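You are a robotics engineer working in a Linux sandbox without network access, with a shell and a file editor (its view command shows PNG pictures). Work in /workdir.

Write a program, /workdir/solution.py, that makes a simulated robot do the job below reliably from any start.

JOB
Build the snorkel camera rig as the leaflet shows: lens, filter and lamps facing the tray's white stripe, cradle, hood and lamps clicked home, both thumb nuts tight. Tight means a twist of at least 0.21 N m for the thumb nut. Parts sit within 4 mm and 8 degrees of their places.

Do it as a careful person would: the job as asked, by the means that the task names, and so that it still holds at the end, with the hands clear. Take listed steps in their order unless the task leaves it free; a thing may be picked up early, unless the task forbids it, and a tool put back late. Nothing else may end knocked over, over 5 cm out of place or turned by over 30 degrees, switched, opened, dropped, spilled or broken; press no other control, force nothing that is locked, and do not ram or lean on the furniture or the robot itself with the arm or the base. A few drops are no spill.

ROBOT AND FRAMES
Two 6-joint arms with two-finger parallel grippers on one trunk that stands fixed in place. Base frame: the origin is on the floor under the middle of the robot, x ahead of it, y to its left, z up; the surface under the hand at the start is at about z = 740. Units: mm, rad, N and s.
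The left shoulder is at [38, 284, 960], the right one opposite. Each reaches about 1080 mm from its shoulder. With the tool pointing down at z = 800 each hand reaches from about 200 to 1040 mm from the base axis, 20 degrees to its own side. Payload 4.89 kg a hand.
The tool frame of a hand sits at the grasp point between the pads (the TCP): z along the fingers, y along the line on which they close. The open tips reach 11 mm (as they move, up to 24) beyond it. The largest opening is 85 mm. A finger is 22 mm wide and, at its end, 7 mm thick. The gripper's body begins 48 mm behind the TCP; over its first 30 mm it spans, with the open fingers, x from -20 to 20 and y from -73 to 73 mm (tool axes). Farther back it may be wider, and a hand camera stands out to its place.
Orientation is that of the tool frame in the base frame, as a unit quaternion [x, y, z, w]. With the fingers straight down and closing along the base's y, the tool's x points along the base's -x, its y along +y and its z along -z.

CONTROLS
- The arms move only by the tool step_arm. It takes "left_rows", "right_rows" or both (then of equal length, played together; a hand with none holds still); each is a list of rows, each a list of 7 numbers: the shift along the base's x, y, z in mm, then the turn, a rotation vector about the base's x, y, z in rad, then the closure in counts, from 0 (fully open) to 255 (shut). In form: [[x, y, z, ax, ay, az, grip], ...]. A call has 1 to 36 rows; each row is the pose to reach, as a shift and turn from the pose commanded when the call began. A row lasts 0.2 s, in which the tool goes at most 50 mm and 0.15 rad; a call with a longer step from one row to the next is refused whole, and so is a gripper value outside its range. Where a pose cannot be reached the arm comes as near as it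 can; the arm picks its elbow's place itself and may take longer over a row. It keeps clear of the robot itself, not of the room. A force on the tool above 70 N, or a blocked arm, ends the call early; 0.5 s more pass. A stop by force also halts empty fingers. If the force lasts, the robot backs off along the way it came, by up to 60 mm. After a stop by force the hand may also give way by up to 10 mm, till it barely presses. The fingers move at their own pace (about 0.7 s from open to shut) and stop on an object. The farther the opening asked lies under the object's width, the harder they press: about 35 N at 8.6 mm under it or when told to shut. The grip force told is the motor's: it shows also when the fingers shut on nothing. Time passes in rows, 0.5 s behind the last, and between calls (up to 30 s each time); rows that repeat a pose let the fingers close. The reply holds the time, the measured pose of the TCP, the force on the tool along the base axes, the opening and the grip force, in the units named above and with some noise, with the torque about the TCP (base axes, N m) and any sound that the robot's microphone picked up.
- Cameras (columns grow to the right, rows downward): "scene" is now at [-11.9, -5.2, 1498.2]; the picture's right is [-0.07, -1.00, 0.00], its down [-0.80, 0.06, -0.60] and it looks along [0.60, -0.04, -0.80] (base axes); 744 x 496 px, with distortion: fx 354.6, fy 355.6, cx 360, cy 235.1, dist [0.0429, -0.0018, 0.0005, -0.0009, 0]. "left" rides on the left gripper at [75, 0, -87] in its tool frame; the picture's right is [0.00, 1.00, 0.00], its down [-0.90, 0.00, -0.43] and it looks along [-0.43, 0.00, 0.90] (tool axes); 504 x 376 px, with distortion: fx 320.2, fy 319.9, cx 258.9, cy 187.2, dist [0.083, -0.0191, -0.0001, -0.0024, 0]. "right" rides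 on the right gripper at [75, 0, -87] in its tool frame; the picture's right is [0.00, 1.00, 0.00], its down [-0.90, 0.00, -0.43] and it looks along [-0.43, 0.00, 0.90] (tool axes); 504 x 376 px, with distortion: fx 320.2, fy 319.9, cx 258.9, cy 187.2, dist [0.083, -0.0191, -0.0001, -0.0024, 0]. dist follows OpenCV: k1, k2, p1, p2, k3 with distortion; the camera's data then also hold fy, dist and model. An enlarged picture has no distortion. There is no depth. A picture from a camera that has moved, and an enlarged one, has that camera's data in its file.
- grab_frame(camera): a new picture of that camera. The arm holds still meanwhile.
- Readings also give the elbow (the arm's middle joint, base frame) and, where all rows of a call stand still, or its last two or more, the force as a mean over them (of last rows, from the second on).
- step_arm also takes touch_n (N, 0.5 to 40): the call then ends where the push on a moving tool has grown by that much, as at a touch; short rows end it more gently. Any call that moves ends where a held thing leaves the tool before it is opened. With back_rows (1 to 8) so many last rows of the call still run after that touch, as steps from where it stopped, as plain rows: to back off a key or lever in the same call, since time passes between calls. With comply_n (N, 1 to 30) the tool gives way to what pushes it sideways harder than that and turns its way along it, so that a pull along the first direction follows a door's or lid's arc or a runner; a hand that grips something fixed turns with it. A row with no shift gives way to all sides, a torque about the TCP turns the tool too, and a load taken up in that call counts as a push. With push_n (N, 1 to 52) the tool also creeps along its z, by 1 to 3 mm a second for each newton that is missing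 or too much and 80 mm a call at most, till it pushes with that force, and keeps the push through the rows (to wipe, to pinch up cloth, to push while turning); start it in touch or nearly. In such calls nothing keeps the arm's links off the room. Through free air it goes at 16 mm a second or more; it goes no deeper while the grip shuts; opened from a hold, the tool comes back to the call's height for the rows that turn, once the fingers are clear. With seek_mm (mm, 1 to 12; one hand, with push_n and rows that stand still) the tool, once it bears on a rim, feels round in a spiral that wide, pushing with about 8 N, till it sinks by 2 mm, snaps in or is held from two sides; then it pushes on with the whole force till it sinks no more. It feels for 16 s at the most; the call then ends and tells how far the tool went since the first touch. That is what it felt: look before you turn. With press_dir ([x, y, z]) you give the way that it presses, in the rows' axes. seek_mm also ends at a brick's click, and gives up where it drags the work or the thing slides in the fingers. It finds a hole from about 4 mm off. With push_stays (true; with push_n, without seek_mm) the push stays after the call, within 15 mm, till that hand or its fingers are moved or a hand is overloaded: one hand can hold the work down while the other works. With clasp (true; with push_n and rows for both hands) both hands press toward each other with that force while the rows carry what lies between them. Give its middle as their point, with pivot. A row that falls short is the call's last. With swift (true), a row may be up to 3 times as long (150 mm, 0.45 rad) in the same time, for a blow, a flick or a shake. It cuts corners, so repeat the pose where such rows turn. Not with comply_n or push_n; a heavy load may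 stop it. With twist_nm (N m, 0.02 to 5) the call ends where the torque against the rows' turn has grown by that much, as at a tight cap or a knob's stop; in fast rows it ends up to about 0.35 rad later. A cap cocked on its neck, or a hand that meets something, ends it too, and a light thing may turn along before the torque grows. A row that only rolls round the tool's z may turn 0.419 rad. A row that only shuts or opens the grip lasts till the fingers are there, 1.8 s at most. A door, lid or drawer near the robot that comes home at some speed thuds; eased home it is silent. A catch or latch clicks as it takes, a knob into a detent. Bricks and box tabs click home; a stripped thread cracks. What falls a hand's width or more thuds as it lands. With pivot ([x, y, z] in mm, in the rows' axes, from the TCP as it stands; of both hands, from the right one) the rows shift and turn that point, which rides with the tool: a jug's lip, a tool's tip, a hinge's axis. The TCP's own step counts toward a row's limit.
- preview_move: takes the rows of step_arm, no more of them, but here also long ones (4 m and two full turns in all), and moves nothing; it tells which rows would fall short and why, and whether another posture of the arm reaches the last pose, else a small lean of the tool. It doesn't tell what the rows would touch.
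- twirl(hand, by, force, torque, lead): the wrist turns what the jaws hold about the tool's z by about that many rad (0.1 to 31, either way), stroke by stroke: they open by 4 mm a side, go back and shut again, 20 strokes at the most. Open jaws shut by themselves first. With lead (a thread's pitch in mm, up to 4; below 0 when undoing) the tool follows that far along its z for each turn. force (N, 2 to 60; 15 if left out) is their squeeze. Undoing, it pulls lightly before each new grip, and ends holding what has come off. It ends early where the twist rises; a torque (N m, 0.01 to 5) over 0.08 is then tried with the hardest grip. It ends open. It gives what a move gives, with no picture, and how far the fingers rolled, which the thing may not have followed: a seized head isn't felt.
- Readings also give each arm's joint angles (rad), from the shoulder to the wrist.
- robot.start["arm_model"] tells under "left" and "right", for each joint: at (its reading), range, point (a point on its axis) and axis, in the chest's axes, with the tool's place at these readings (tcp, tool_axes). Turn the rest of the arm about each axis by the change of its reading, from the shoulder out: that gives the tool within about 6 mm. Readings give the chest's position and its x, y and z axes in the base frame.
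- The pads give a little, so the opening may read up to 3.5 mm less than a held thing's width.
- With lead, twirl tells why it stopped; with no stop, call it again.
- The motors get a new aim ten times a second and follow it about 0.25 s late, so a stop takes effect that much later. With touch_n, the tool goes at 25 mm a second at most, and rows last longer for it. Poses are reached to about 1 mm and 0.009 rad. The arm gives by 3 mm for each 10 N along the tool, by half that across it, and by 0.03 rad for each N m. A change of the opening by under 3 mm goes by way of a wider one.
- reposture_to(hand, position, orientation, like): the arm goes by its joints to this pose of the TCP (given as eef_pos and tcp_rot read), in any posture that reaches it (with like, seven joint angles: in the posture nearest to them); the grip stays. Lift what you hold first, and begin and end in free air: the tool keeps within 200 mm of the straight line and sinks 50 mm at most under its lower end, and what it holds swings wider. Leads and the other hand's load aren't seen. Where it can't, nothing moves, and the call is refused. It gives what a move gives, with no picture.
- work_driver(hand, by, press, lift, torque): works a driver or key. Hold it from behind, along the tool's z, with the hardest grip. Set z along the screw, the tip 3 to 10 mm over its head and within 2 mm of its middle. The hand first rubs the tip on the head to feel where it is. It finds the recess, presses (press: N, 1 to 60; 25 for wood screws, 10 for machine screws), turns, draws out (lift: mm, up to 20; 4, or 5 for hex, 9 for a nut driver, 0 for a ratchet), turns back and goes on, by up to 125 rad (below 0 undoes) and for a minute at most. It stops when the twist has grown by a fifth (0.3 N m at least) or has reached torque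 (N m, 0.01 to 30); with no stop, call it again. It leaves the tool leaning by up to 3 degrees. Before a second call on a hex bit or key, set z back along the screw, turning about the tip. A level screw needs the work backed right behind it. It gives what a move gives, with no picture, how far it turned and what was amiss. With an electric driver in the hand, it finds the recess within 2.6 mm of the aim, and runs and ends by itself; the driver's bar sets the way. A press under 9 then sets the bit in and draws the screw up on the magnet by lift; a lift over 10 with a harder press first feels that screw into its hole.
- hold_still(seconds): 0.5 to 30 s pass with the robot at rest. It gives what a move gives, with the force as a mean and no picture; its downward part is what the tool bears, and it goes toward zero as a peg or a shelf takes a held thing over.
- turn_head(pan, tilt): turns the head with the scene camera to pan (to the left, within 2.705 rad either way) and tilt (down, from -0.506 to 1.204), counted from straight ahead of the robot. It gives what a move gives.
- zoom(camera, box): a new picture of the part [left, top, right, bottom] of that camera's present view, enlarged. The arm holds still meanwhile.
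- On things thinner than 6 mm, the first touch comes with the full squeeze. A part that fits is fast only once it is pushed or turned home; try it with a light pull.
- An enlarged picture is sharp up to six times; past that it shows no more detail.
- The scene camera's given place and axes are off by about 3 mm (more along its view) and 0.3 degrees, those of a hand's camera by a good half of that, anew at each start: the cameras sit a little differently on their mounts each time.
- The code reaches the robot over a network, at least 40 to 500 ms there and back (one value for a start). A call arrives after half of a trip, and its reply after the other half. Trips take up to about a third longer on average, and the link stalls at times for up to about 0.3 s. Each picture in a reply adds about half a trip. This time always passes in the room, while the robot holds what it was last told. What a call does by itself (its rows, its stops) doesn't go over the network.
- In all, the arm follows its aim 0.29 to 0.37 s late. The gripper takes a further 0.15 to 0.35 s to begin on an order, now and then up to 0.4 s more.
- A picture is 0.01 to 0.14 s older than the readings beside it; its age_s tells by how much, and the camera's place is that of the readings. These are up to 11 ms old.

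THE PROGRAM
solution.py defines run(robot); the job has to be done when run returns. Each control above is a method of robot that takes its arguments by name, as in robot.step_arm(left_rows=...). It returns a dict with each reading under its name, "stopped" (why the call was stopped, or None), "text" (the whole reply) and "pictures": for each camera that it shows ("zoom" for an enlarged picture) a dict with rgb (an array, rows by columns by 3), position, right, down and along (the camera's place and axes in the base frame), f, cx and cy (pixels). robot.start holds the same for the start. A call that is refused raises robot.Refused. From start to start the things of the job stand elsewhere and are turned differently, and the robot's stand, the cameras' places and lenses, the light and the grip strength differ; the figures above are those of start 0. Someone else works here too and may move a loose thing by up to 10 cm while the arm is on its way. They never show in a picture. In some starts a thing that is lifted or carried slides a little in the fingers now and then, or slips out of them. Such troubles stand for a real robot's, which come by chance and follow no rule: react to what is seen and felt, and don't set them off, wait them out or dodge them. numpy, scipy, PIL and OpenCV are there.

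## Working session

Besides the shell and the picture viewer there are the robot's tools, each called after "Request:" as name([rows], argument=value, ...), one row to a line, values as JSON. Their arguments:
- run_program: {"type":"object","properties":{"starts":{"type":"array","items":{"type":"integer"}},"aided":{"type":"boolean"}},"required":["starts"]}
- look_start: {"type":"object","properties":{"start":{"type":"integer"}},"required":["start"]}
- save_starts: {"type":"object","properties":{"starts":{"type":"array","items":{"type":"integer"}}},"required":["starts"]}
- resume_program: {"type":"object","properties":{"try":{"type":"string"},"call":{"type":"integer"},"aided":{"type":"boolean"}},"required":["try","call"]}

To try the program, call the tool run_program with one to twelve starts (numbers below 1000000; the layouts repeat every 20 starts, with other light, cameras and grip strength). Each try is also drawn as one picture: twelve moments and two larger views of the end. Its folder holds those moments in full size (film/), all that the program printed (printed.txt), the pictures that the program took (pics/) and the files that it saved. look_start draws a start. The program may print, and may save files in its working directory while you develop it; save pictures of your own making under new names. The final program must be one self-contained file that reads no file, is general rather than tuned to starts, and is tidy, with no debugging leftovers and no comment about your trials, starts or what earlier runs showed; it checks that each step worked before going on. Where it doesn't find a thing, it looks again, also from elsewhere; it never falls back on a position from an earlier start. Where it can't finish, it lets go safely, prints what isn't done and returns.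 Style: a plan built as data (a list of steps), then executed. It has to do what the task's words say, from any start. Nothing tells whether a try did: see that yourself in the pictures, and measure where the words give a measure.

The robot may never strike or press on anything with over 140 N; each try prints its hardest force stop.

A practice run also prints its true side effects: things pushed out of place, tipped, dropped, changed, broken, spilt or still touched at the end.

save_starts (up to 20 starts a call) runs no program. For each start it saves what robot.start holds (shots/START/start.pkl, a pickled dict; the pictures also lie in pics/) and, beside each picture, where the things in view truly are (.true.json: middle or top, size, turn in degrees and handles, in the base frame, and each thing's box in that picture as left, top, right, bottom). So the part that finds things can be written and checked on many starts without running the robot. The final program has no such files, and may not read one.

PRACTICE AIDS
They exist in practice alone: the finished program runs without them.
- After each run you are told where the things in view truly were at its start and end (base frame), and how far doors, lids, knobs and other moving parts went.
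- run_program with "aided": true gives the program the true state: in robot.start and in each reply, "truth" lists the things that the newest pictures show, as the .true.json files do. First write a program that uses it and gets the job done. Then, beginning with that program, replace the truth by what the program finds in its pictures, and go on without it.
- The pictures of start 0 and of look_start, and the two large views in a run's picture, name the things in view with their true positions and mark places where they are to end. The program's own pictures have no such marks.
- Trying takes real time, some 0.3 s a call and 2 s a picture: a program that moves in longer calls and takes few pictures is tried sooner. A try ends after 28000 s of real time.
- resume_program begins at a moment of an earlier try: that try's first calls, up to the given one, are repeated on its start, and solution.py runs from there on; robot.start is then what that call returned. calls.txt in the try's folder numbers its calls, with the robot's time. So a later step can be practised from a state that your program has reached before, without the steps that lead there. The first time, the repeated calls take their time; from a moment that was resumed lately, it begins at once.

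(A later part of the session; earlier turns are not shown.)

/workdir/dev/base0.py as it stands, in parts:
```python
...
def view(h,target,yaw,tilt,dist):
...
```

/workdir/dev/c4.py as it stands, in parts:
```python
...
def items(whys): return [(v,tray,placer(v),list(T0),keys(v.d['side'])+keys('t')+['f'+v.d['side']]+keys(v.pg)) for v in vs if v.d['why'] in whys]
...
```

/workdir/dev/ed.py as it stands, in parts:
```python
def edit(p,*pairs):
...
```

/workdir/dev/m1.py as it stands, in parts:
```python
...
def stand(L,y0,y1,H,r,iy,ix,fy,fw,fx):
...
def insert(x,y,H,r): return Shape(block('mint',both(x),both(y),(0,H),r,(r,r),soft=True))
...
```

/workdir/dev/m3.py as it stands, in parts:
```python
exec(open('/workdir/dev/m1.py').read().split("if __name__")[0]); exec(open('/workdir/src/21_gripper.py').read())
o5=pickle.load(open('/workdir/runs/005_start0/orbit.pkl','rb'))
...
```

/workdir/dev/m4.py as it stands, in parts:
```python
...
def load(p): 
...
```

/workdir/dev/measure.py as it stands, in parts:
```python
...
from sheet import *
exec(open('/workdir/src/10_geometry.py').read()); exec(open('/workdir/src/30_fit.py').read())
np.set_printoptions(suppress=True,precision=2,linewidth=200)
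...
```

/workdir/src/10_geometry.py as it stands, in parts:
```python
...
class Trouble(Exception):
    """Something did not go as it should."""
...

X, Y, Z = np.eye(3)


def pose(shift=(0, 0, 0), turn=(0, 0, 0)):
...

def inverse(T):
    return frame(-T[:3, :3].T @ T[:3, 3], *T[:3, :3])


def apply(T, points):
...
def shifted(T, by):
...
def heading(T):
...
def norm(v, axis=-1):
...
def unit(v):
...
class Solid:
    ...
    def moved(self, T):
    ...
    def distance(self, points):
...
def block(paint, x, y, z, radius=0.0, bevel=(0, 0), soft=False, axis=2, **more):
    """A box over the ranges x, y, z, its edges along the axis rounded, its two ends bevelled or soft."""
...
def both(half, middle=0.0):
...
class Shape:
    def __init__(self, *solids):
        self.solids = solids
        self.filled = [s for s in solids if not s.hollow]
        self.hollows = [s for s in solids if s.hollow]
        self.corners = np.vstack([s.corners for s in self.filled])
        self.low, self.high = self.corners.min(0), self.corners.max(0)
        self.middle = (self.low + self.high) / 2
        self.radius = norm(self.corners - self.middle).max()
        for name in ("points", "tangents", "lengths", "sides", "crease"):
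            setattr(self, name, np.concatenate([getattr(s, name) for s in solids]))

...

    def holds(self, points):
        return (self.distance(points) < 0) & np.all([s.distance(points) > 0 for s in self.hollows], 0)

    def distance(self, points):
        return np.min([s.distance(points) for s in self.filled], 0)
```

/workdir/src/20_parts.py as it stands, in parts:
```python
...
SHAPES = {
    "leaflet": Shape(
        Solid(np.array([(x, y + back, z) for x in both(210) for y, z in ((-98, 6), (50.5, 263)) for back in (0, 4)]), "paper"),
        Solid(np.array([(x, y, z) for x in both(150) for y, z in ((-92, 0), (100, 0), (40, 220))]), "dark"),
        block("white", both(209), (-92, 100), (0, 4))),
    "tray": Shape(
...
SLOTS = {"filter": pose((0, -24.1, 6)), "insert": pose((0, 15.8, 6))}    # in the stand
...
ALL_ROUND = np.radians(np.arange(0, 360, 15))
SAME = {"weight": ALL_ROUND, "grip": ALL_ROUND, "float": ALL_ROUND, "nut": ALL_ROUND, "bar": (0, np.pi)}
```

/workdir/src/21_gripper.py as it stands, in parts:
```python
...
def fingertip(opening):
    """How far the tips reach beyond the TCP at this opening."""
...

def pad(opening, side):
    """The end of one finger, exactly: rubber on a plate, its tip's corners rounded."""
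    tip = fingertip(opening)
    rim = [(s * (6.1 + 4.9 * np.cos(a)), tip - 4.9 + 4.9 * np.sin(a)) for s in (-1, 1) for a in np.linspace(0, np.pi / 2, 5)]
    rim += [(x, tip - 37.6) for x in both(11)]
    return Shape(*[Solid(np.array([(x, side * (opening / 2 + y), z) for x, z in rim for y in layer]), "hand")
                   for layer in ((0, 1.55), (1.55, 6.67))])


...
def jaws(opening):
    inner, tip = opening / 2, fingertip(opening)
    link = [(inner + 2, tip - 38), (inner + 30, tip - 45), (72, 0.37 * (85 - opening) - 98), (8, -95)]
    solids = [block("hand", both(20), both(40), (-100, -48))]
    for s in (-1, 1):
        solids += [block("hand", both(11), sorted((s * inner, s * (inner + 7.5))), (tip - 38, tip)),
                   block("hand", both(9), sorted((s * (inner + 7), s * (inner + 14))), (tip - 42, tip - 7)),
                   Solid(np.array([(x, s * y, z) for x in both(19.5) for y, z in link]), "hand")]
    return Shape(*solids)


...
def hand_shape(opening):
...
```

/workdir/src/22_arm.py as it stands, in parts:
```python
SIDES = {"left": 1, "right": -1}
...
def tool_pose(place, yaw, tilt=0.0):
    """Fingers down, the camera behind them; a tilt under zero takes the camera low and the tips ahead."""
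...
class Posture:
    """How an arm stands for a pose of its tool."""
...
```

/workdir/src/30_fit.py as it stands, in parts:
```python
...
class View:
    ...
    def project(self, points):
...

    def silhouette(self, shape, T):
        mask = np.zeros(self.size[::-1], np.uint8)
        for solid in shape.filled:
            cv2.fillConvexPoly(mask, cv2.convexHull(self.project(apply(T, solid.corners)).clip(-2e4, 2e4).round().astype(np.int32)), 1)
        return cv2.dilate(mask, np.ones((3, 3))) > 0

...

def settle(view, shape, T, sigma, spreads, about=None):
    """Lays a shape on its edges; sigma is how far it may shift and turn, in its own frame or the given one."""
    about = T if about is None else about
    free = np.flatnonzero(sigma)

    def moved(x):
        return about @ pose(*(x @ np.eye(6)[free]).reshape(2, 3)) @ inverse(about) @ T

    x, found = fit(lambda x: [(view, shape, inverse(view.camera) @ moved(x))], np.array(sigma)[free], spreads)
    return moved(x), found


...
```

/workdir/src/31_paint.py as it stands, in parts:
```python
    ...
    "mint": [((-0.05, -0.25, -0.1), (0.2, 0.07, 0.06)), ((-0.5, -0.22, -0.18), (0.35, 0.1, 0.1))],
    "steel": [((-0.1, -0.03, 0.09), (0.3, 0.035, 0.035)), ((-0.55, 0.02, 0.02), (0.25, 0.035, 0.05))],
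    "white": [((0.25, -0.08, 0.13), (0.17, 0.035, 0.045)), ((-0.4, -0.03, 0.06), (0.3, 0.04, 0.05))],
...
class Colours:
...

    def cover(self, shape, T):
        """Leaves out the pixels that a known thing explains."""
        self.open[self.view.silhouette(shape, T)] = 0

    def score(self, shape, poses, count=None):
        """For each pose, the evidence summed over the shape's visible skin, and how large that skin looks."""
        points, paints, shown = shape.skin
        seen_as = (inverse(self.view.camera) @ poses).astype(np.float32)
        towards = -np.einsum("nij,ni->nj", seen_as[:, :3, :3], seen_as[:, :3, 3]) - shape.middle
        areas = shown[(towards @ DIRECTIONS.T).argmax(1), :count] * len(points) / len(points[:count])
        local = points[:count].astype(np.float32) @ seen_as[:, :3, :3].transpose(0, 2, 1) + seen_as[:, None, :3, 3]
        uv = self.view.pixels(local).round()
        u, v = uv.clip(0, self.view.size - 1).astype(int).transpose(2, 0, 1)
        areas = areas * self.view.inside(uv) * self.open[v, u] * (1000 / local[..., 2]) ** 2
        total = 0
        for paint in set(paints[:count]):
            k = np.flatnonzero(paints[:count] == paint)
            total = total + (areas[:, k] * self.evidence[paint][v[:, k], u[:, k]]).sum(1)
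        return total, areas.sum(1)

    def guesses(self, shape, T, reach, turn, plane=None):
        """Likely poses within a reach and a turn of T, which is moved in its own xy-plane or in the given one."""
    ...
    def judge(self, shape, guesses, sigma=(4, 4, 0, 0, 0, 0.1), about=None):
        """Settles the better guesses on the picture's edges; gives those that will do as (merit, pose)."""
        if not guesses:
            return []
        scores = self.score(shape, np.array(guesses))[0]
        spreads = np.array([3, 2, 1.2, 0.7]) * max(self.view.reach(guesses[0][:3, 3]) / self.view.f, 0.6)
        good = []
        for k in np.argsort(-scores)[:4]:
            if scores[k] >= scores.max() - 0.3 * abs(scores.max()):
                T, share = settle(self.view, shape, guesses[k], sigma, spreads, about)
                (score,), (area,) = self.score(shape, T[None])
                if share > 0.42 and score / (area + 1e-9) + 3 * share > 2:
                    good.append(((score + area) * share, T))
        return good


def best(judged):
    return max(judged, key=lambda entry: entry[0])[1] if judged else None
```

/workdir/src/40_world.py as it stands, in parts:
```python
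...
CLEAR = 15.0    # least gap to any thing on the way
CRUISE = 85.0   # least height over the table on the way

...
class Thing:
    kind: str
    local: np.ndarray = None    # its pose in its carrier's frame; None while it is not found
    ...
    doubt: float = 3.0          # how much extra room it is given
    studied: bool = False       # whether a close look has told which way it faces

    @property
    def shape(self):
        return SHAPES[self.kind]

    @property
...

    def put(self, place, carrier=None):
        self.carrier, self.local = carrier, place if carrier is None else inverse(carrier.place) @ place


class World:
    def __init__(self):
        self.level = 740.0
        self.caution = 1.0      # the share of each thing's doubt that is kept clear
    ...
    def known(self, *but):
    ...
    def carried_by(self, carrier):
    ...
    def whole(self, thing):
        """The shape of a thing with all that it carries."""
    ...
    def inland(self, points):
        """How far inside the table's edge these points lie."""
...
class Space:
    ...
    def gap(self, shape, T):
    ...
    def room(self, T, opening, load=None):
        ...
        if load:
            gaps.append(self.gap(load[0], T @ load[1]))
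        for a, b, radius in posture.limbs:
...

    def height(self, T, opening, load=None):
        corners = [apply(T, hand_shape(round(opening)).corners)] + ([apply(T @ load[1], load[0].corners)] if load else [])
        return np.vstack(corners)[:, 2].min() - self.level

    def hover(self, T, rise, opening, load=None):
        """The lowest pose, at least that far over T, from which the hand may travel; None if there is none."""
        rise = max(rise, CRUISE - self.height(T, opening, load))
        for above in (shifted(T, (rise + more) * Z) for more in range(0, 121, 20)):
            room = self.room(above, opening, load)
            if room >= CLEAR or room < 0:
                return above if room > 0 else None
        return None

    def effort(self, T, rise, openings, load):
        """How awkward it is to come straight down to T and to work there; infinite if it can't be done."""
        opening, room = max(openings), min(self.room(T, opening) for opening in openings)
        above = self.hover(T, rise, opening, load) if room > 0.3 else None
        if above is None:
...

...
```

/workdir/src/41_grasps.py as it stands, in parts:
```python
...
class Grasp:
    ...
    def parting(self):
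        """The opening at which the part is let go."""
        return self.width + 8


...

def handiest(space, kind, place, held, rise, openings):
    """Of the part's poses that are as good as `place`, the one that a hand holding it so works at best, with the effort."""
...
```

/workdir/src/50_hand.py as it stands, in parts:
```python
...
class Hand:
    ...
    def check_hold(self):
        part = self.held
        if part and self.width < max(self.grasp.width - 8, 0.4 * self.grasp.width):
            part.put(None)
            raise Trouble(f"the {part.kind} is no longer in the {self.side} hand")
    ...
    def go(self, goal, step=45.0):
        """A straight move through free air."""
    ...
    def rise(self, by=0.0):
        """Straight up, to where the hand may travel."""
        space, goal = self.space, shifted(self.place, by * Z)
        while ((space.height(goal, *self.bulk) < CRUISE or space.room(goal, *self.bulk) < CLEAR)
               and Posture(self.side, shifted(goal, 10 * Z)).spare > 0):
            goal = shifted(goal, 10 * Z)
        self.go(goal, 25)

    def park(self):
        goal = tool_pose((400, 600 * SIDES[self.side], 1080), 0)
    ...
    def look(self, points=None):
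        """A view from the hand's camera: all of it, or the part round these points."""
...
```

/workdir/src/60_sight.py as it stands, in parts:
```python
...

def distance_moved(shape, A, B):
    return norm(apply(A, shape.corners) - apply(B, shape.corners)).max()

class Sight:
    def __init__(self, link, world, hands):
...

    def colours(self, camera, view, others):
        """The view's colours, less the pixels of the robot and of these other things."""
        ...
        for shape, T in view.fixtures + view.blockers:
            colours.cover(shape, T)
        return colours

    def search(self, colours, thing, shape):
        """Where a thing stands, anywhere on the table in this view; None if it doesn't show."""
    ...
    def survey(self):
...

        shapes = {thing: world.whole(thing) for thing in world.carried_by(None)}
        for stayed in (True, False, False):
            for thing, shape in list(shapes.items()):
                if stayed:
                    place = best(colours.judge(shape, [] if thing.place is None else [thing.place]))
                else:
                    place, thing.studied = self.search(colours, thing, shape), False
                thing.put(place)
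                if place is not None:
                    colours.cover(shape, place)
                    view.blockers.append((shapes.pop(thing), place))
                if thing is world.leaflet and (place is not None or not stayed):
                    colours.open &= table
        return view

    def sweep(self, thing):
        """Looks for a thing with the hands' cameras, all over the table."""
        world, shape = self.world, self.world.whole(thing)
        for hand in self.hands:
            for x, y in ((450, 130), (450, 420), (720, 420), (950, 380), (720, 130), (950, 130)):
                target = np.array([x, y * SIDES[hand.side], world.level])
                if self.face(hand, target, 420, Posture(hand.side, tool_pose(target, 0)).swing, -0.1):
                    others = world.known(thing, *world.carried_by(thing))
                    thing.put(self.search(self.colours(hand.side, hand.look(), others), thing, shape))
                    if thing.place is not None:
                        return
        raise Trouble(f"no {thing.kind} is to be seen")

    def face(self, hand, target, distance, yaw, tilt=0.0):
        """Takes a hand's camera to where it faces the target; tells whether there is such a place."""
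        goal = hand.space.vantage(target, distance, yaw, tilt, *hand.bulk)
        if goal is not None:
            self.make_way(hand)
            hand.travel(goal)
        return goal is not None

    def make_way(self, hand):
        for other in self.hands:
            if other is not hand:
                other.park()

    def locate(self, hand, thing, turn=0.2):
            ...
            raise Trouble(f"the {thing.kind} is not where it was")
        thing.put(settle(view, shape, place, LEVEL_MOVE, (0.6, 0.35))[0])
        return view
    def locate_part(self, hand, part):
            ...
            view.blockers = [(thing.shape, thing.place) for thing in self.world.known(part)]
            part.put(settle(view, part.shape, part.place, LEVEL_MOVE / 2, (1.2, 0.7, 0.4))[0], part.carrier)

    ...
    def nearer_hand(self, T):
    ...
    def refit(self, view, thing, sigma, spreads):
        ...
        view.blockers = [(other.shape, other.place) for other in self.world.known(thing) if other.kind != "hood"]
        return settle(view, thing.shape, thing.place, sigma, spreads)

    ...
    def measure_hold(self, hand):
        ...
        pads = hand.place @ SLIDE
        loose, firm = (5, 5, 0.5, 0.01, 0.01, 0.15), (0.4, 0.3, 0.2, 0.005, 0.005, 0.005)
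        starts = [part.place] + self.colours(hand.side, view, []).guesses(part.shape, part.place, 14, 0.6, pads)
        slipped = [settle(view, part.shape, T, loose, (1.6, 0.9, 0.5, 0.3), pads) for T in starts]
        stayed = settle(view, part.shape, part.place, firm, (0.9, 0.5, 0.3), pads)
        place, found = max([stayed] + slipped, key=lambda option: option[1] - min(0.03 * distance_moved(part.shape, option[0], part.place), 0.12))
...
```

```bash
cd /workdir && export OMP_NUM_THREADS=1 OPENBLAS_NUM_THREADS=1 && cp -r src /tmp/src_025 && cp -r src dev/src_025 && python - <<'EOF'
import sys; sys.path.insert(0,'dev')
from ed import edit
edit('src/10_geometry.py',
("X, Y, Z = np.eye(3)\n","X, Y, Z = np.eye(3)\nCUBE_TURNS = Rotation.create_group(\"O\")\n"),
("""def inverse(T):""","""def spatial(shifts, turns):
    \"\"\"Poses for rows of shifts and as many Rotations.\"\"\"
    poses = np.tile(np.eye(4), (len(turns), 1, 1))
    poses[:, :3, 3], poses[:, :3, :3] = shifts, turns.as_matrix()
    return poses


def inverse(T):"""),
("""    def holds(self, points):""","""    def bottom(self, T):
        return apply(T, self.corners)[:, 2].min()

    def turned(self, T, turn):
        \"\"\"The pose T, turned about the shape's middle and its own axes.\"\"\"
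        return T @ pose(self.middle, turn) @ pose(-self.middle)

    def holds(self, points):"""))
edit('src/20_parts.py',
(""""bar": (0, np.pi)}
""",""""bar": (0, np.pi)}
REVERSIBLE = {*SAME, "insert"}      # these have no top or bottom
"""))
edit('src/21_gripper.py',
("""def pad(opening, side):
    \"\"\"The end of one finger, exactly: rubber on a plate, its tip's corners rounded.\"\"\"
""","""def pad(opening, side, layers=((0, 1.55), (1.55, 6.67))):
    \"\"\"The end of one finger, exactly: rubber on a plate, its tip's corners rounded.\"\"\"
"""),
("""                   for layer in ((0, 1.55), (1.55, 6.67))])""","""                   for layer in layers])"""),
("""[block("hand", both(11), sorted((s * inner, s * (inner + 7.5))), (tip - 38, tip)),
""","""[*pad(opening, s, [(0, 7.5)]).solids,
"""))
edit('src/30_fit.py',
("""    def silhouette(self, shape, T):
        mask = np.zeros(self.size[::-1], np.uint8)
        for solid in shape.filled:
            cv2.fillConvexPoly(mask, cv2.convexHull(self.project(apply(T, solid.corners)).clip(-2e4, 2e4).round().astype(np.int32)), 1)
""","""    def silhouette(self, solid, T):
        mask = np.zeros(self.size[::-1], np.uint8)
        cv2.fillConvexPoly(mask, cv2.convexHull(self.project(apply(T, solid.corners)).clip(-2e4, 2e4).round().astype(np.int32)), 1)
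"""),
("def settle(view, shape, T,","def settle(views, shape, T,"),
("@ moved(x))], np.array","@ moved(x)) for view in views], np.array"))
edit('src/31_paint.py',
("""((-0.55, 0.02, 0.02), (0.25, 0.035, 0.05))],""","""((-0.55, 0.02, 0.02), (0.25, 0.035, 0.05)),
              ((0.42, -0.11, 0.15), (0.15, 0.03, 0.035))],"""),
("""    def cover(self, shape, T):
        \"\"\"Leaves out the pixels that a known thing explains.\"\"\"
        self.open[self.view.silhouette(shape, T)] = 0
""","""    def cover(self, shape, T, wholly=True):
        \"\"\"Leaves out the pixels that a known thing explains: all that it spans, or those of them that have its paints.\"\"\"
        for solid in shape.filled:
            explained = self.view.silhouette(solid, T)
            if not wholly and solid.paint not in ("hand", "paper"):
                explained &= self.evidence[solid.paint] > -0.7
            self.open[explained] = 0
"""),
("""        points, paints, shown = shape.skin
        seen_as =""","""        if len(poses) > 1000:
            return np.hstack([self.score(shape, some, count) for some in np.array_split(poses, len(poses) // 500)])
        points, paints, shown = shape.skin
        seen_as ="""),
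("settle(self.view, shape, guesses[k]","settle([self.view], shape, guesses[k]"),
("if share > 0.42 and score / (area + 1e-9) + 3 * share > 2:","if will_do(score, area, share):"),
("""def best(judged):""","""def will_do(score, area, share):
    return share > 0.42 and score / (area + 1e-9) + 4 * share > 2.4


def best(judged):"""),
("""    return max(judged, key=lambda entry: entry[0])[1] if judged else None
""","""    return max(judged, key=lambda entry: entry[0])[1] if judged else None


def tumble(seen, shape, level):
    \"\"\"Likely poses, the best first, of a shape that may lie anyhow: many random ones climb on the colours of several views.\"\"\"
    rng = np.random.default_rng(0)
    spots = np.vstack([colours.spots(shape, level + height, 2) for colours in seen for height in (15, 50, 100, 150)]).repeat(150, 0)
    if not len(spots):
        return []
    turns = Rotation.from_euler("xyz", rng.normal(0, (0.2, 0.2, 9), spots.shape)) * CUBE_TURNS[rng.integers(24, size=len(spots))]
    poses, corners = spatial(spots, turns), shape.corners - shape.middle

    def rate(poses, count):
        poses[:, 2, 3] = np.maximum(poses[:, 2, 3], level - (poses[:, 2, :3] @ corners.T).min(1))
        return sum(colours.score(shape, poses @ pose(-shape.middle), count)[0] for colours in seen)

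    for keep, step, count in ((500, 8, 200), (200, 4, 400), (80, 2, 800), (40, 1, 1600)):
        scores = rate(poses, count)
        order = np.argsort(-scores)[:keep]
        poses, scores = poses[order], scores[order]
        for _ in range(25):
            moves = rng.normal(0, step, (2, len(poses), 3)) * (rng.random((2, len(poses), 3)) < 0.5)
            tried = poses @ spatial(moves[0], Rotation.from_rotvec(moves[1] / np.maximum(np.hypot(*[np.roll(shape.half, k) for k in (1, 2)]), 15)))
            rated = rate(tried, count)
            poses[rated > scores], scores = tried[rated > scores], np.maximum(rated, scores)
    return [poses[k] @ pose(-shape.middle) for k in np.argsort(-scores) if scores[k] > 0]


def any_pose(seen, shape, level, guesses):
    \"\"\"The pose of a shape that may lie anyhow; None if the views don't show it.\"\"\"
    views, judged, distinct = [colours.view for colours in seen], [], []

    def judge(guess):
        T, share = settle(views, shape, guess, (4, 4, 4, 0.15, 0.15, 0.15), (3, 2, 1.2, 0.7), guess @ pose(shape.middle))
        score, area = np.sum([colours.score(shape, T[None]) for colours in seen], (0, 2))
        if will_do(score, area, share) and shape.bottom(T) > level - 3:
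            judged.append(((score + area) * share, T))

    for T in tumble(seen, shape, level):
        if len(distinct) < 8 and all(distance_moved(shape, T, other) > 6 for other in distinct):
            distinct.append(T)
    for T in guesses + distinct:
        judge(T)
    for axis in np.eye(3) if judged else []:
        judge(shape.turned(best(judged), np.pi * axis))
    return best(judged)
"""))
edit('src/10_geometry.py',
("        self.middle = (self.low + self.high) / 2\n","        self.middle, self.half = (self.low + self.high) / 2, (self.high - self.low) / 2\n"),
("""        return np.min([s.distance(points) for s in self.filled], 0)
""","""        return np.min([s.distance(points) for s in self.filled], 0)


def distance_moved(shape, A, B):
    return norm(apply(A, shape.corners) - apply(B, shape.corners)).max()
"""))
edit('src/40_world.py',
("CRUISE = 85.0 ","SAG = 10.0      # more room under a load, which may slide down in the fingers\nCRUISE = 85.0 "),
("""    studied: bool = False       # whether a close look has told which way it faces
""","""    studied: bool = False       # whether a close look has told which way it faces
    upset: bool = False         # whether it lies otherwise than upright on the table or in its slot
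    leads: tuple = ()           # points round which to look for it, while it is in question how it lies
"""),
("""        self.carrier, self.local = carrier, place if carrier is None else inverse(carrier.place) @ place
""","""        self.carrier, self.local = carrier, place if carrier is None else inverse(carrier.place) @ place

    def question(self):
        if self.place is not None:
            self.leads += (apply(self.place, self.shape.middle),)
"""),
("gaps.append(self.gap(load[0], T @ load[1]))","gaps.append(self.gap(load[0], shifted(T @ load[1], -SAG * Z)))"),
(("        corners = [apply(T, hand_shape","    def hover"),"""        bottom = hand_shape(round(opening)).bottom(T)
        return (min(bottom, load[0].bottom(T @ load[1])) if load else bottom) - self.level

"""),
("""in range(0, 121, 20)):
            room = self.room(above, opening, load)
            if room >= CLEAR or room < 0:
                return above if room > 0 else None
""","""in range(0, 141, 15)):
            if self.room(above, opening) < 0:
                break
            if self.room(above, opening, load) >= CLEAR:
                return above
"""),
("""        opening, room = max(openings), min(self.room(T, opening) for opening in openings)
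""","""        if T[2, 2] > -0.45 or self.height(T, min(openings)) < 0:
            return np.inf
        opening, room = max(openings), min(self.room(T, opening) for opening in openings)
"""))
edit('src/41_grasps.py',
("        return self.width + 8\n","        return self.width + 8 if self.seats else self.opening + 2\n"),
("""def handiest(""","""def makeshift_grasps(kind, place):
    \"\"\"Grasps across each axis of a part that lies anyhow, from all slants.\"\"\"
    shape, grasps = SHAPES[kind], []
    floor = shape.bottom(place) + min(shape.half.min() / 3, 1.2)
    spins = ALL_ROUND[:6] if SAME.get(kind) is ALL_ROUND else [0]
    aims = [(x, 0, 0) for x in (0, -60, 60, -110, 110)] if kind == "bar" else [(0, 0, 0), shape.half * (0, 0, 0.5)]
    for spin, turn, slant, aim in itertools.product(spins, CUBE_TURNS.as_rotvec(), ALL_ROUND[:6], aims):
        T = place @ pose(shape.middle + aim, spin * Z) @ pose(turn=turn) @ pose(turn=slant * Y)
        across = apply(inverse(T) @ place, shape.corners)[:, 1]
        if T[2, 2] > -0.45 or abs(T[2, 1]) > (0.6 if len(spins) == 1 else 0.14) or np.ptp(across) > 72:
            continue
        width = np.ptp(across)
        T = T @ pose((0, (across.min() + across.max()) / 2, 7 - fingertip(width)))
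        T = shifted(T, max(floor - jaws(round(width)).bottom(T), 0) * way_out(T) / way_out(T)[2])
        points = apply(inverse(T) @ place, shape.cloud)
        touched = points[(abs(points[:, 0]) < 11) & (abs(points[:, 2] - fingertip(width) + 19) < 19), 1]
        if len(touched) and np.ptp(touched) > 0.75 * width:
            T = T @ pose((touched.min() + touched.max()) / 2 * Y)
            cost = norm(apply(inverse(T) @ place, shape.middle) - (fingertip(width) - 7) * Z) / 30 + 1 + T[2, 2] + 2 * abs(T[2, 1])
            grasps.append(Grasp(inverse(place) @ T, np.ptp(touched), width - np.ptp(touched) + 3, cost, False))
    return grasps


def way_out(T):
    \"\"\"The steepest way up along the pads of a tool.\"\"\"
    return unit(Z - T[2, 1] * T[:3, 1])


def handiest("""))
edit('src/50_hand.py',
("""        if part and self.width < max(self.grasp.width - 8, 0.4 * self.grasp.width):
""","""        if part and self.width < 0.6 * self.grasp.width:
            part.put(shifted(part.place, (self.world.level - part.place[2, 3]) * Z))
            part.question()
"""),
("""        space, goal = self.space, shifted(self.place, by * Z)
""","""        space, goal = self.space, shifted(self.place, by * Z)
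"""),
("""        self.go(goal, 25)

""","""        if goal[2, 3] > self.place[2, 3]:
            self.go(goal, 25)

"""))
edit('src/60_sight.py',
(("def distance_moved(","class Sight"),""),
("def colours(self, camera, view, others):","def colours(self, camera, view, others, wholly=True):"),
("            colours.cover(shape, T)\n","            colours.cover(shape, T, wholly)\n"),
(("        shapes = {thing: world.whole","    def face("),"""        shapes = {thing: world.whole(thing) for thing in world.carried_by(None)}
        before = {thing: thing.place for thing in shapes}
        for stayed in (True, False, False):
            for thing, shape in list(shapes.items()):
                if not stayed:
                    thing.put(self.search(colours, thing, shape))
                    thing.studied = thing.upset = False
                elif thing.place is not None and not thing.upset:
                    thing.put(best(colours.judge(shape, [thing.place])))
                if thing.place is not None:
                    colours.cover(shape, thing.place)
                    view.blockers.append((shapes.pop(thing), thing.place))
                    if thing.leads:
                        thing.question()
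                if thing is world.leaflet and (thing.place is not None or not stayed):
                    colours.open &= table
        for thing, shape in shapes.items():
            thing.leads += (() if before[thing] is None else (before[thing][:3, 3],)) + tuple(colours.spots(shape, world.level + 15, 3))
        return view

    def sweep(self, thing):
        \"\"\"Gives the colours of views of the hands' cameras, all over the table.\"\"\"
        for hand in self.hands:
            for x, y in ((450, 130), (450, 420), (720, 420), (950, 380), (720, 130), (950, 130)):
                target = np.array([x, y * SIDES[hand.side], self.world.level])
                if self.face(hand, target, 420, Posture(hand.side, tool_pose(target, 0)).swing, -0.1):
                    yield self.colours(hand.side, hand.look(), self.world.known(thing, *self.world.carried_by(thing)))

    def find_standing(self, thing):
        \"\"\"Looks for the leaflet, the tray or the stand, if the scene camera has missed it.\"\"\"
        for colours in self.sweep(thing) if thing.place is None else []:
            thing.put(self.search(colours, thing, self.world.whole(thing)))
            if thing.place is not None:
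                break
        thing.leads = ()
        if thing.place is None:
            raise Trouble(f"no {thing.kind} is to be seen")

    def find_part(self, part):
        \"\"\"Looks for a part that may lie anyhow: by its leads, then all over the table.\"\"\"
        more = (spot for colours in self.sweep(part) for spot in colours.spots(part.shape, self.world.level + 15, 1))
        tried = []
        for lead in itertools.chain(part.leads, more):
            if self.world.inland(lead[None])[0] > -10 and all(norm(lead - other) > 50 for other in tried):
                tried.append(lead)
                if self.inspect(part, lead):
                    part.leads = ()
                    return
        raise Trouble(f"no {part.kind} is to be seen")

    def inspect(self, part, target):
        \"\"\"Looks for a part round the target, from three sides; tells whether it is there.\"\"\"
        world, shape, hand = self.world, part.shape, self.nearer_hand(pose(target))
        hand.opening, swing = 85.0, Posture(hand.side, tool_pose(target, 0)).swing
        seen = [self.colours(hand.side, hand.look(), world.known(part), wholly=False) for turn in (-1.7, 0, 1.7)
                if self.face(hand, target, 230 + shape.radius, swing + turn, -0.05)]
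        place = any_pose(seen, shape, world.level, [] if part.place is None else [part.place]) if len(seen) > 1 else None
        if place is None:
            return False
        if part.kind in REVERSIBLE and place[2, 2] < 0:
            place = shape.turned(place, np.pi * X)
        part.put(place)
        part.studied, part.upset = False, True
        middle = apply(place, shape.middle)
        homes = [(pose((*middle[:2], world.level), heading(place) * Z) @ pose(-shape.middle * (1, 1, 0)), None)]
        if part.kind in SLOTS and world.stand.place is not None:
            homes += [(world.stand.place @ SLOTS[part.kind] @ pose(turn=turn * Z), world.stand) for turn in (0, np.pi)]
        for home, carrier in homes:
            if distance_moved(shape, home, place) < (5 if carrier else 3):
                part.put(home, carrier)
                part.upset = False
        return True

"""),
("thing.put(settle(view, shape, place","thing.put(settle([view], shape, place"),
("part.put(settle(view, part.shape","part.put(settle([view], part.shape"),
("return settle(view, thing.shape","return settle([view], thing.shape"),
("(5, 5, 0.5, 0.01, 0.01, 0.15)","(5, 5, 0.7, 0.03, 0.03, 0.15)"),
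(".guesses(part.shape, part.place, 14, 0.6, pads)",".guesses(part.shape, part.place, 18, 0.6, pads)"),
("[settle(view, part.shape, T, loose","[settle([view], part.shape, T, loose"),
("stayed = settle(view,","stayed = settle([view],"))
EOF
grep -n "settle(" src/*.py | cut -c1-140
```

```text
src/30_fit.py:151:def settle(views, shape, T, sigma, spreads, about=None):
src/31_paint.py:129:                T, share = settle([self.view], shape, guesses[k], sigma, spreads, about)
src/31_paint.py:174:        T, share = settle(views, shape, guess, (4, 4, 4, 0.15, 0.15, 0.15), (3, 2, 1.2, 0.7), guess @ pose(shape.middle)
src/60_sight.py:156:        thing.put(settle([view], shape, place, LEVEL_MOVE, (0.6, 0.35))[0])
src/60_sight.py:164:            part.put(settle([view], part.shape, part.place, LEVEL_MOVE / 2, (1.2, 0.7, 0.4))[0], part.carrier)
src/60_sight.py:229:        return settle([view], thing.shape, thing.place, sigma, spreads)
src/60_sight.py:278:        slipped = [settle([view], part.shape, T, loose, (1.6, 0.9, 0.5, 0.3), pads) for T in starts]
src/60_sight.py:279:        stayed = settle([view], part.shape, part.place, firm, (0.9, 0.5, 0.3), pads)
```

```bash
cd /workdir && ls src dev runs | head -120 && wc -l src/*.py
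```

```text
dev:
base0.py
build.py
bun.py
c1.py
c10.py
c2.py
c3.py
c4.py
c5.py
c6.py
c7.py
c8.py
c9.py
cal0.pkl
cal2.pkl
cal3.pkl
cal5.pkl
calq0.pkl
calq2.pkl
calq3.pkl
calq5.pkl
calrun.py
data.py
ed.py
extra.py
fake.py
holds.py
lg.sh
m018.pkl
m1.py
m2.py
m3.py
m4.py
m5.py
m6.py
m7.py
measure.py
measure_fix.py
mech.py
mem.py
mountL0.pkl
p1.py
p2.py
p3.py
p4.py
p5.py
p6.py
pics.py
q1.py
q2.py
q3.py
q4.py
q5.py
q6.py
r1.py
r2.py
r3.py
r4.py
r5.py
r6.py
r7.py
r8.py
scene_mounts.pkl
sheet.py
src_025
views.py
world0.pkl
world1.pkl
world10.pkl
world11.pkl
world12.pkl
world13.pkl
world14.pkl
world15.pkl
world16.pkl
world17.pkl
world18.pkl
world19.pkl
world2.pkl
world3.pkl
world4.pkl
world5.pkl
world6.pkl
world7.pkl
world8.pkl
world9.pkl

runs:
002_start0
003_start0
004_start0
005_start0
006_start0
007_start0
008_start0
009_start0
010_start0
011_start0
012_start0
013_start0
014_start0
015_start0
015_start1
015_start2
015_start3
015_start4
015_start5
016_start10
016_start11
016_start12
016_start13
016_start6
016_start7
016_start8
016_start9
017_start14
017_start15
017_start16
017_start17
  246 src/10_geometry.py
   66 src/20_parts.py
   38 src/21_gripper.py
   32 src/22_arm.py
  194 src/30_fit.py
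  186 src/31_paint.py
  183 src/40_world.py
   85 src/41_grasps.py
  155 src/50_hand.py
  283 src/60_sight.py
  306 src/70_work.py
   35 src/80_plan.py
 1809 total
```

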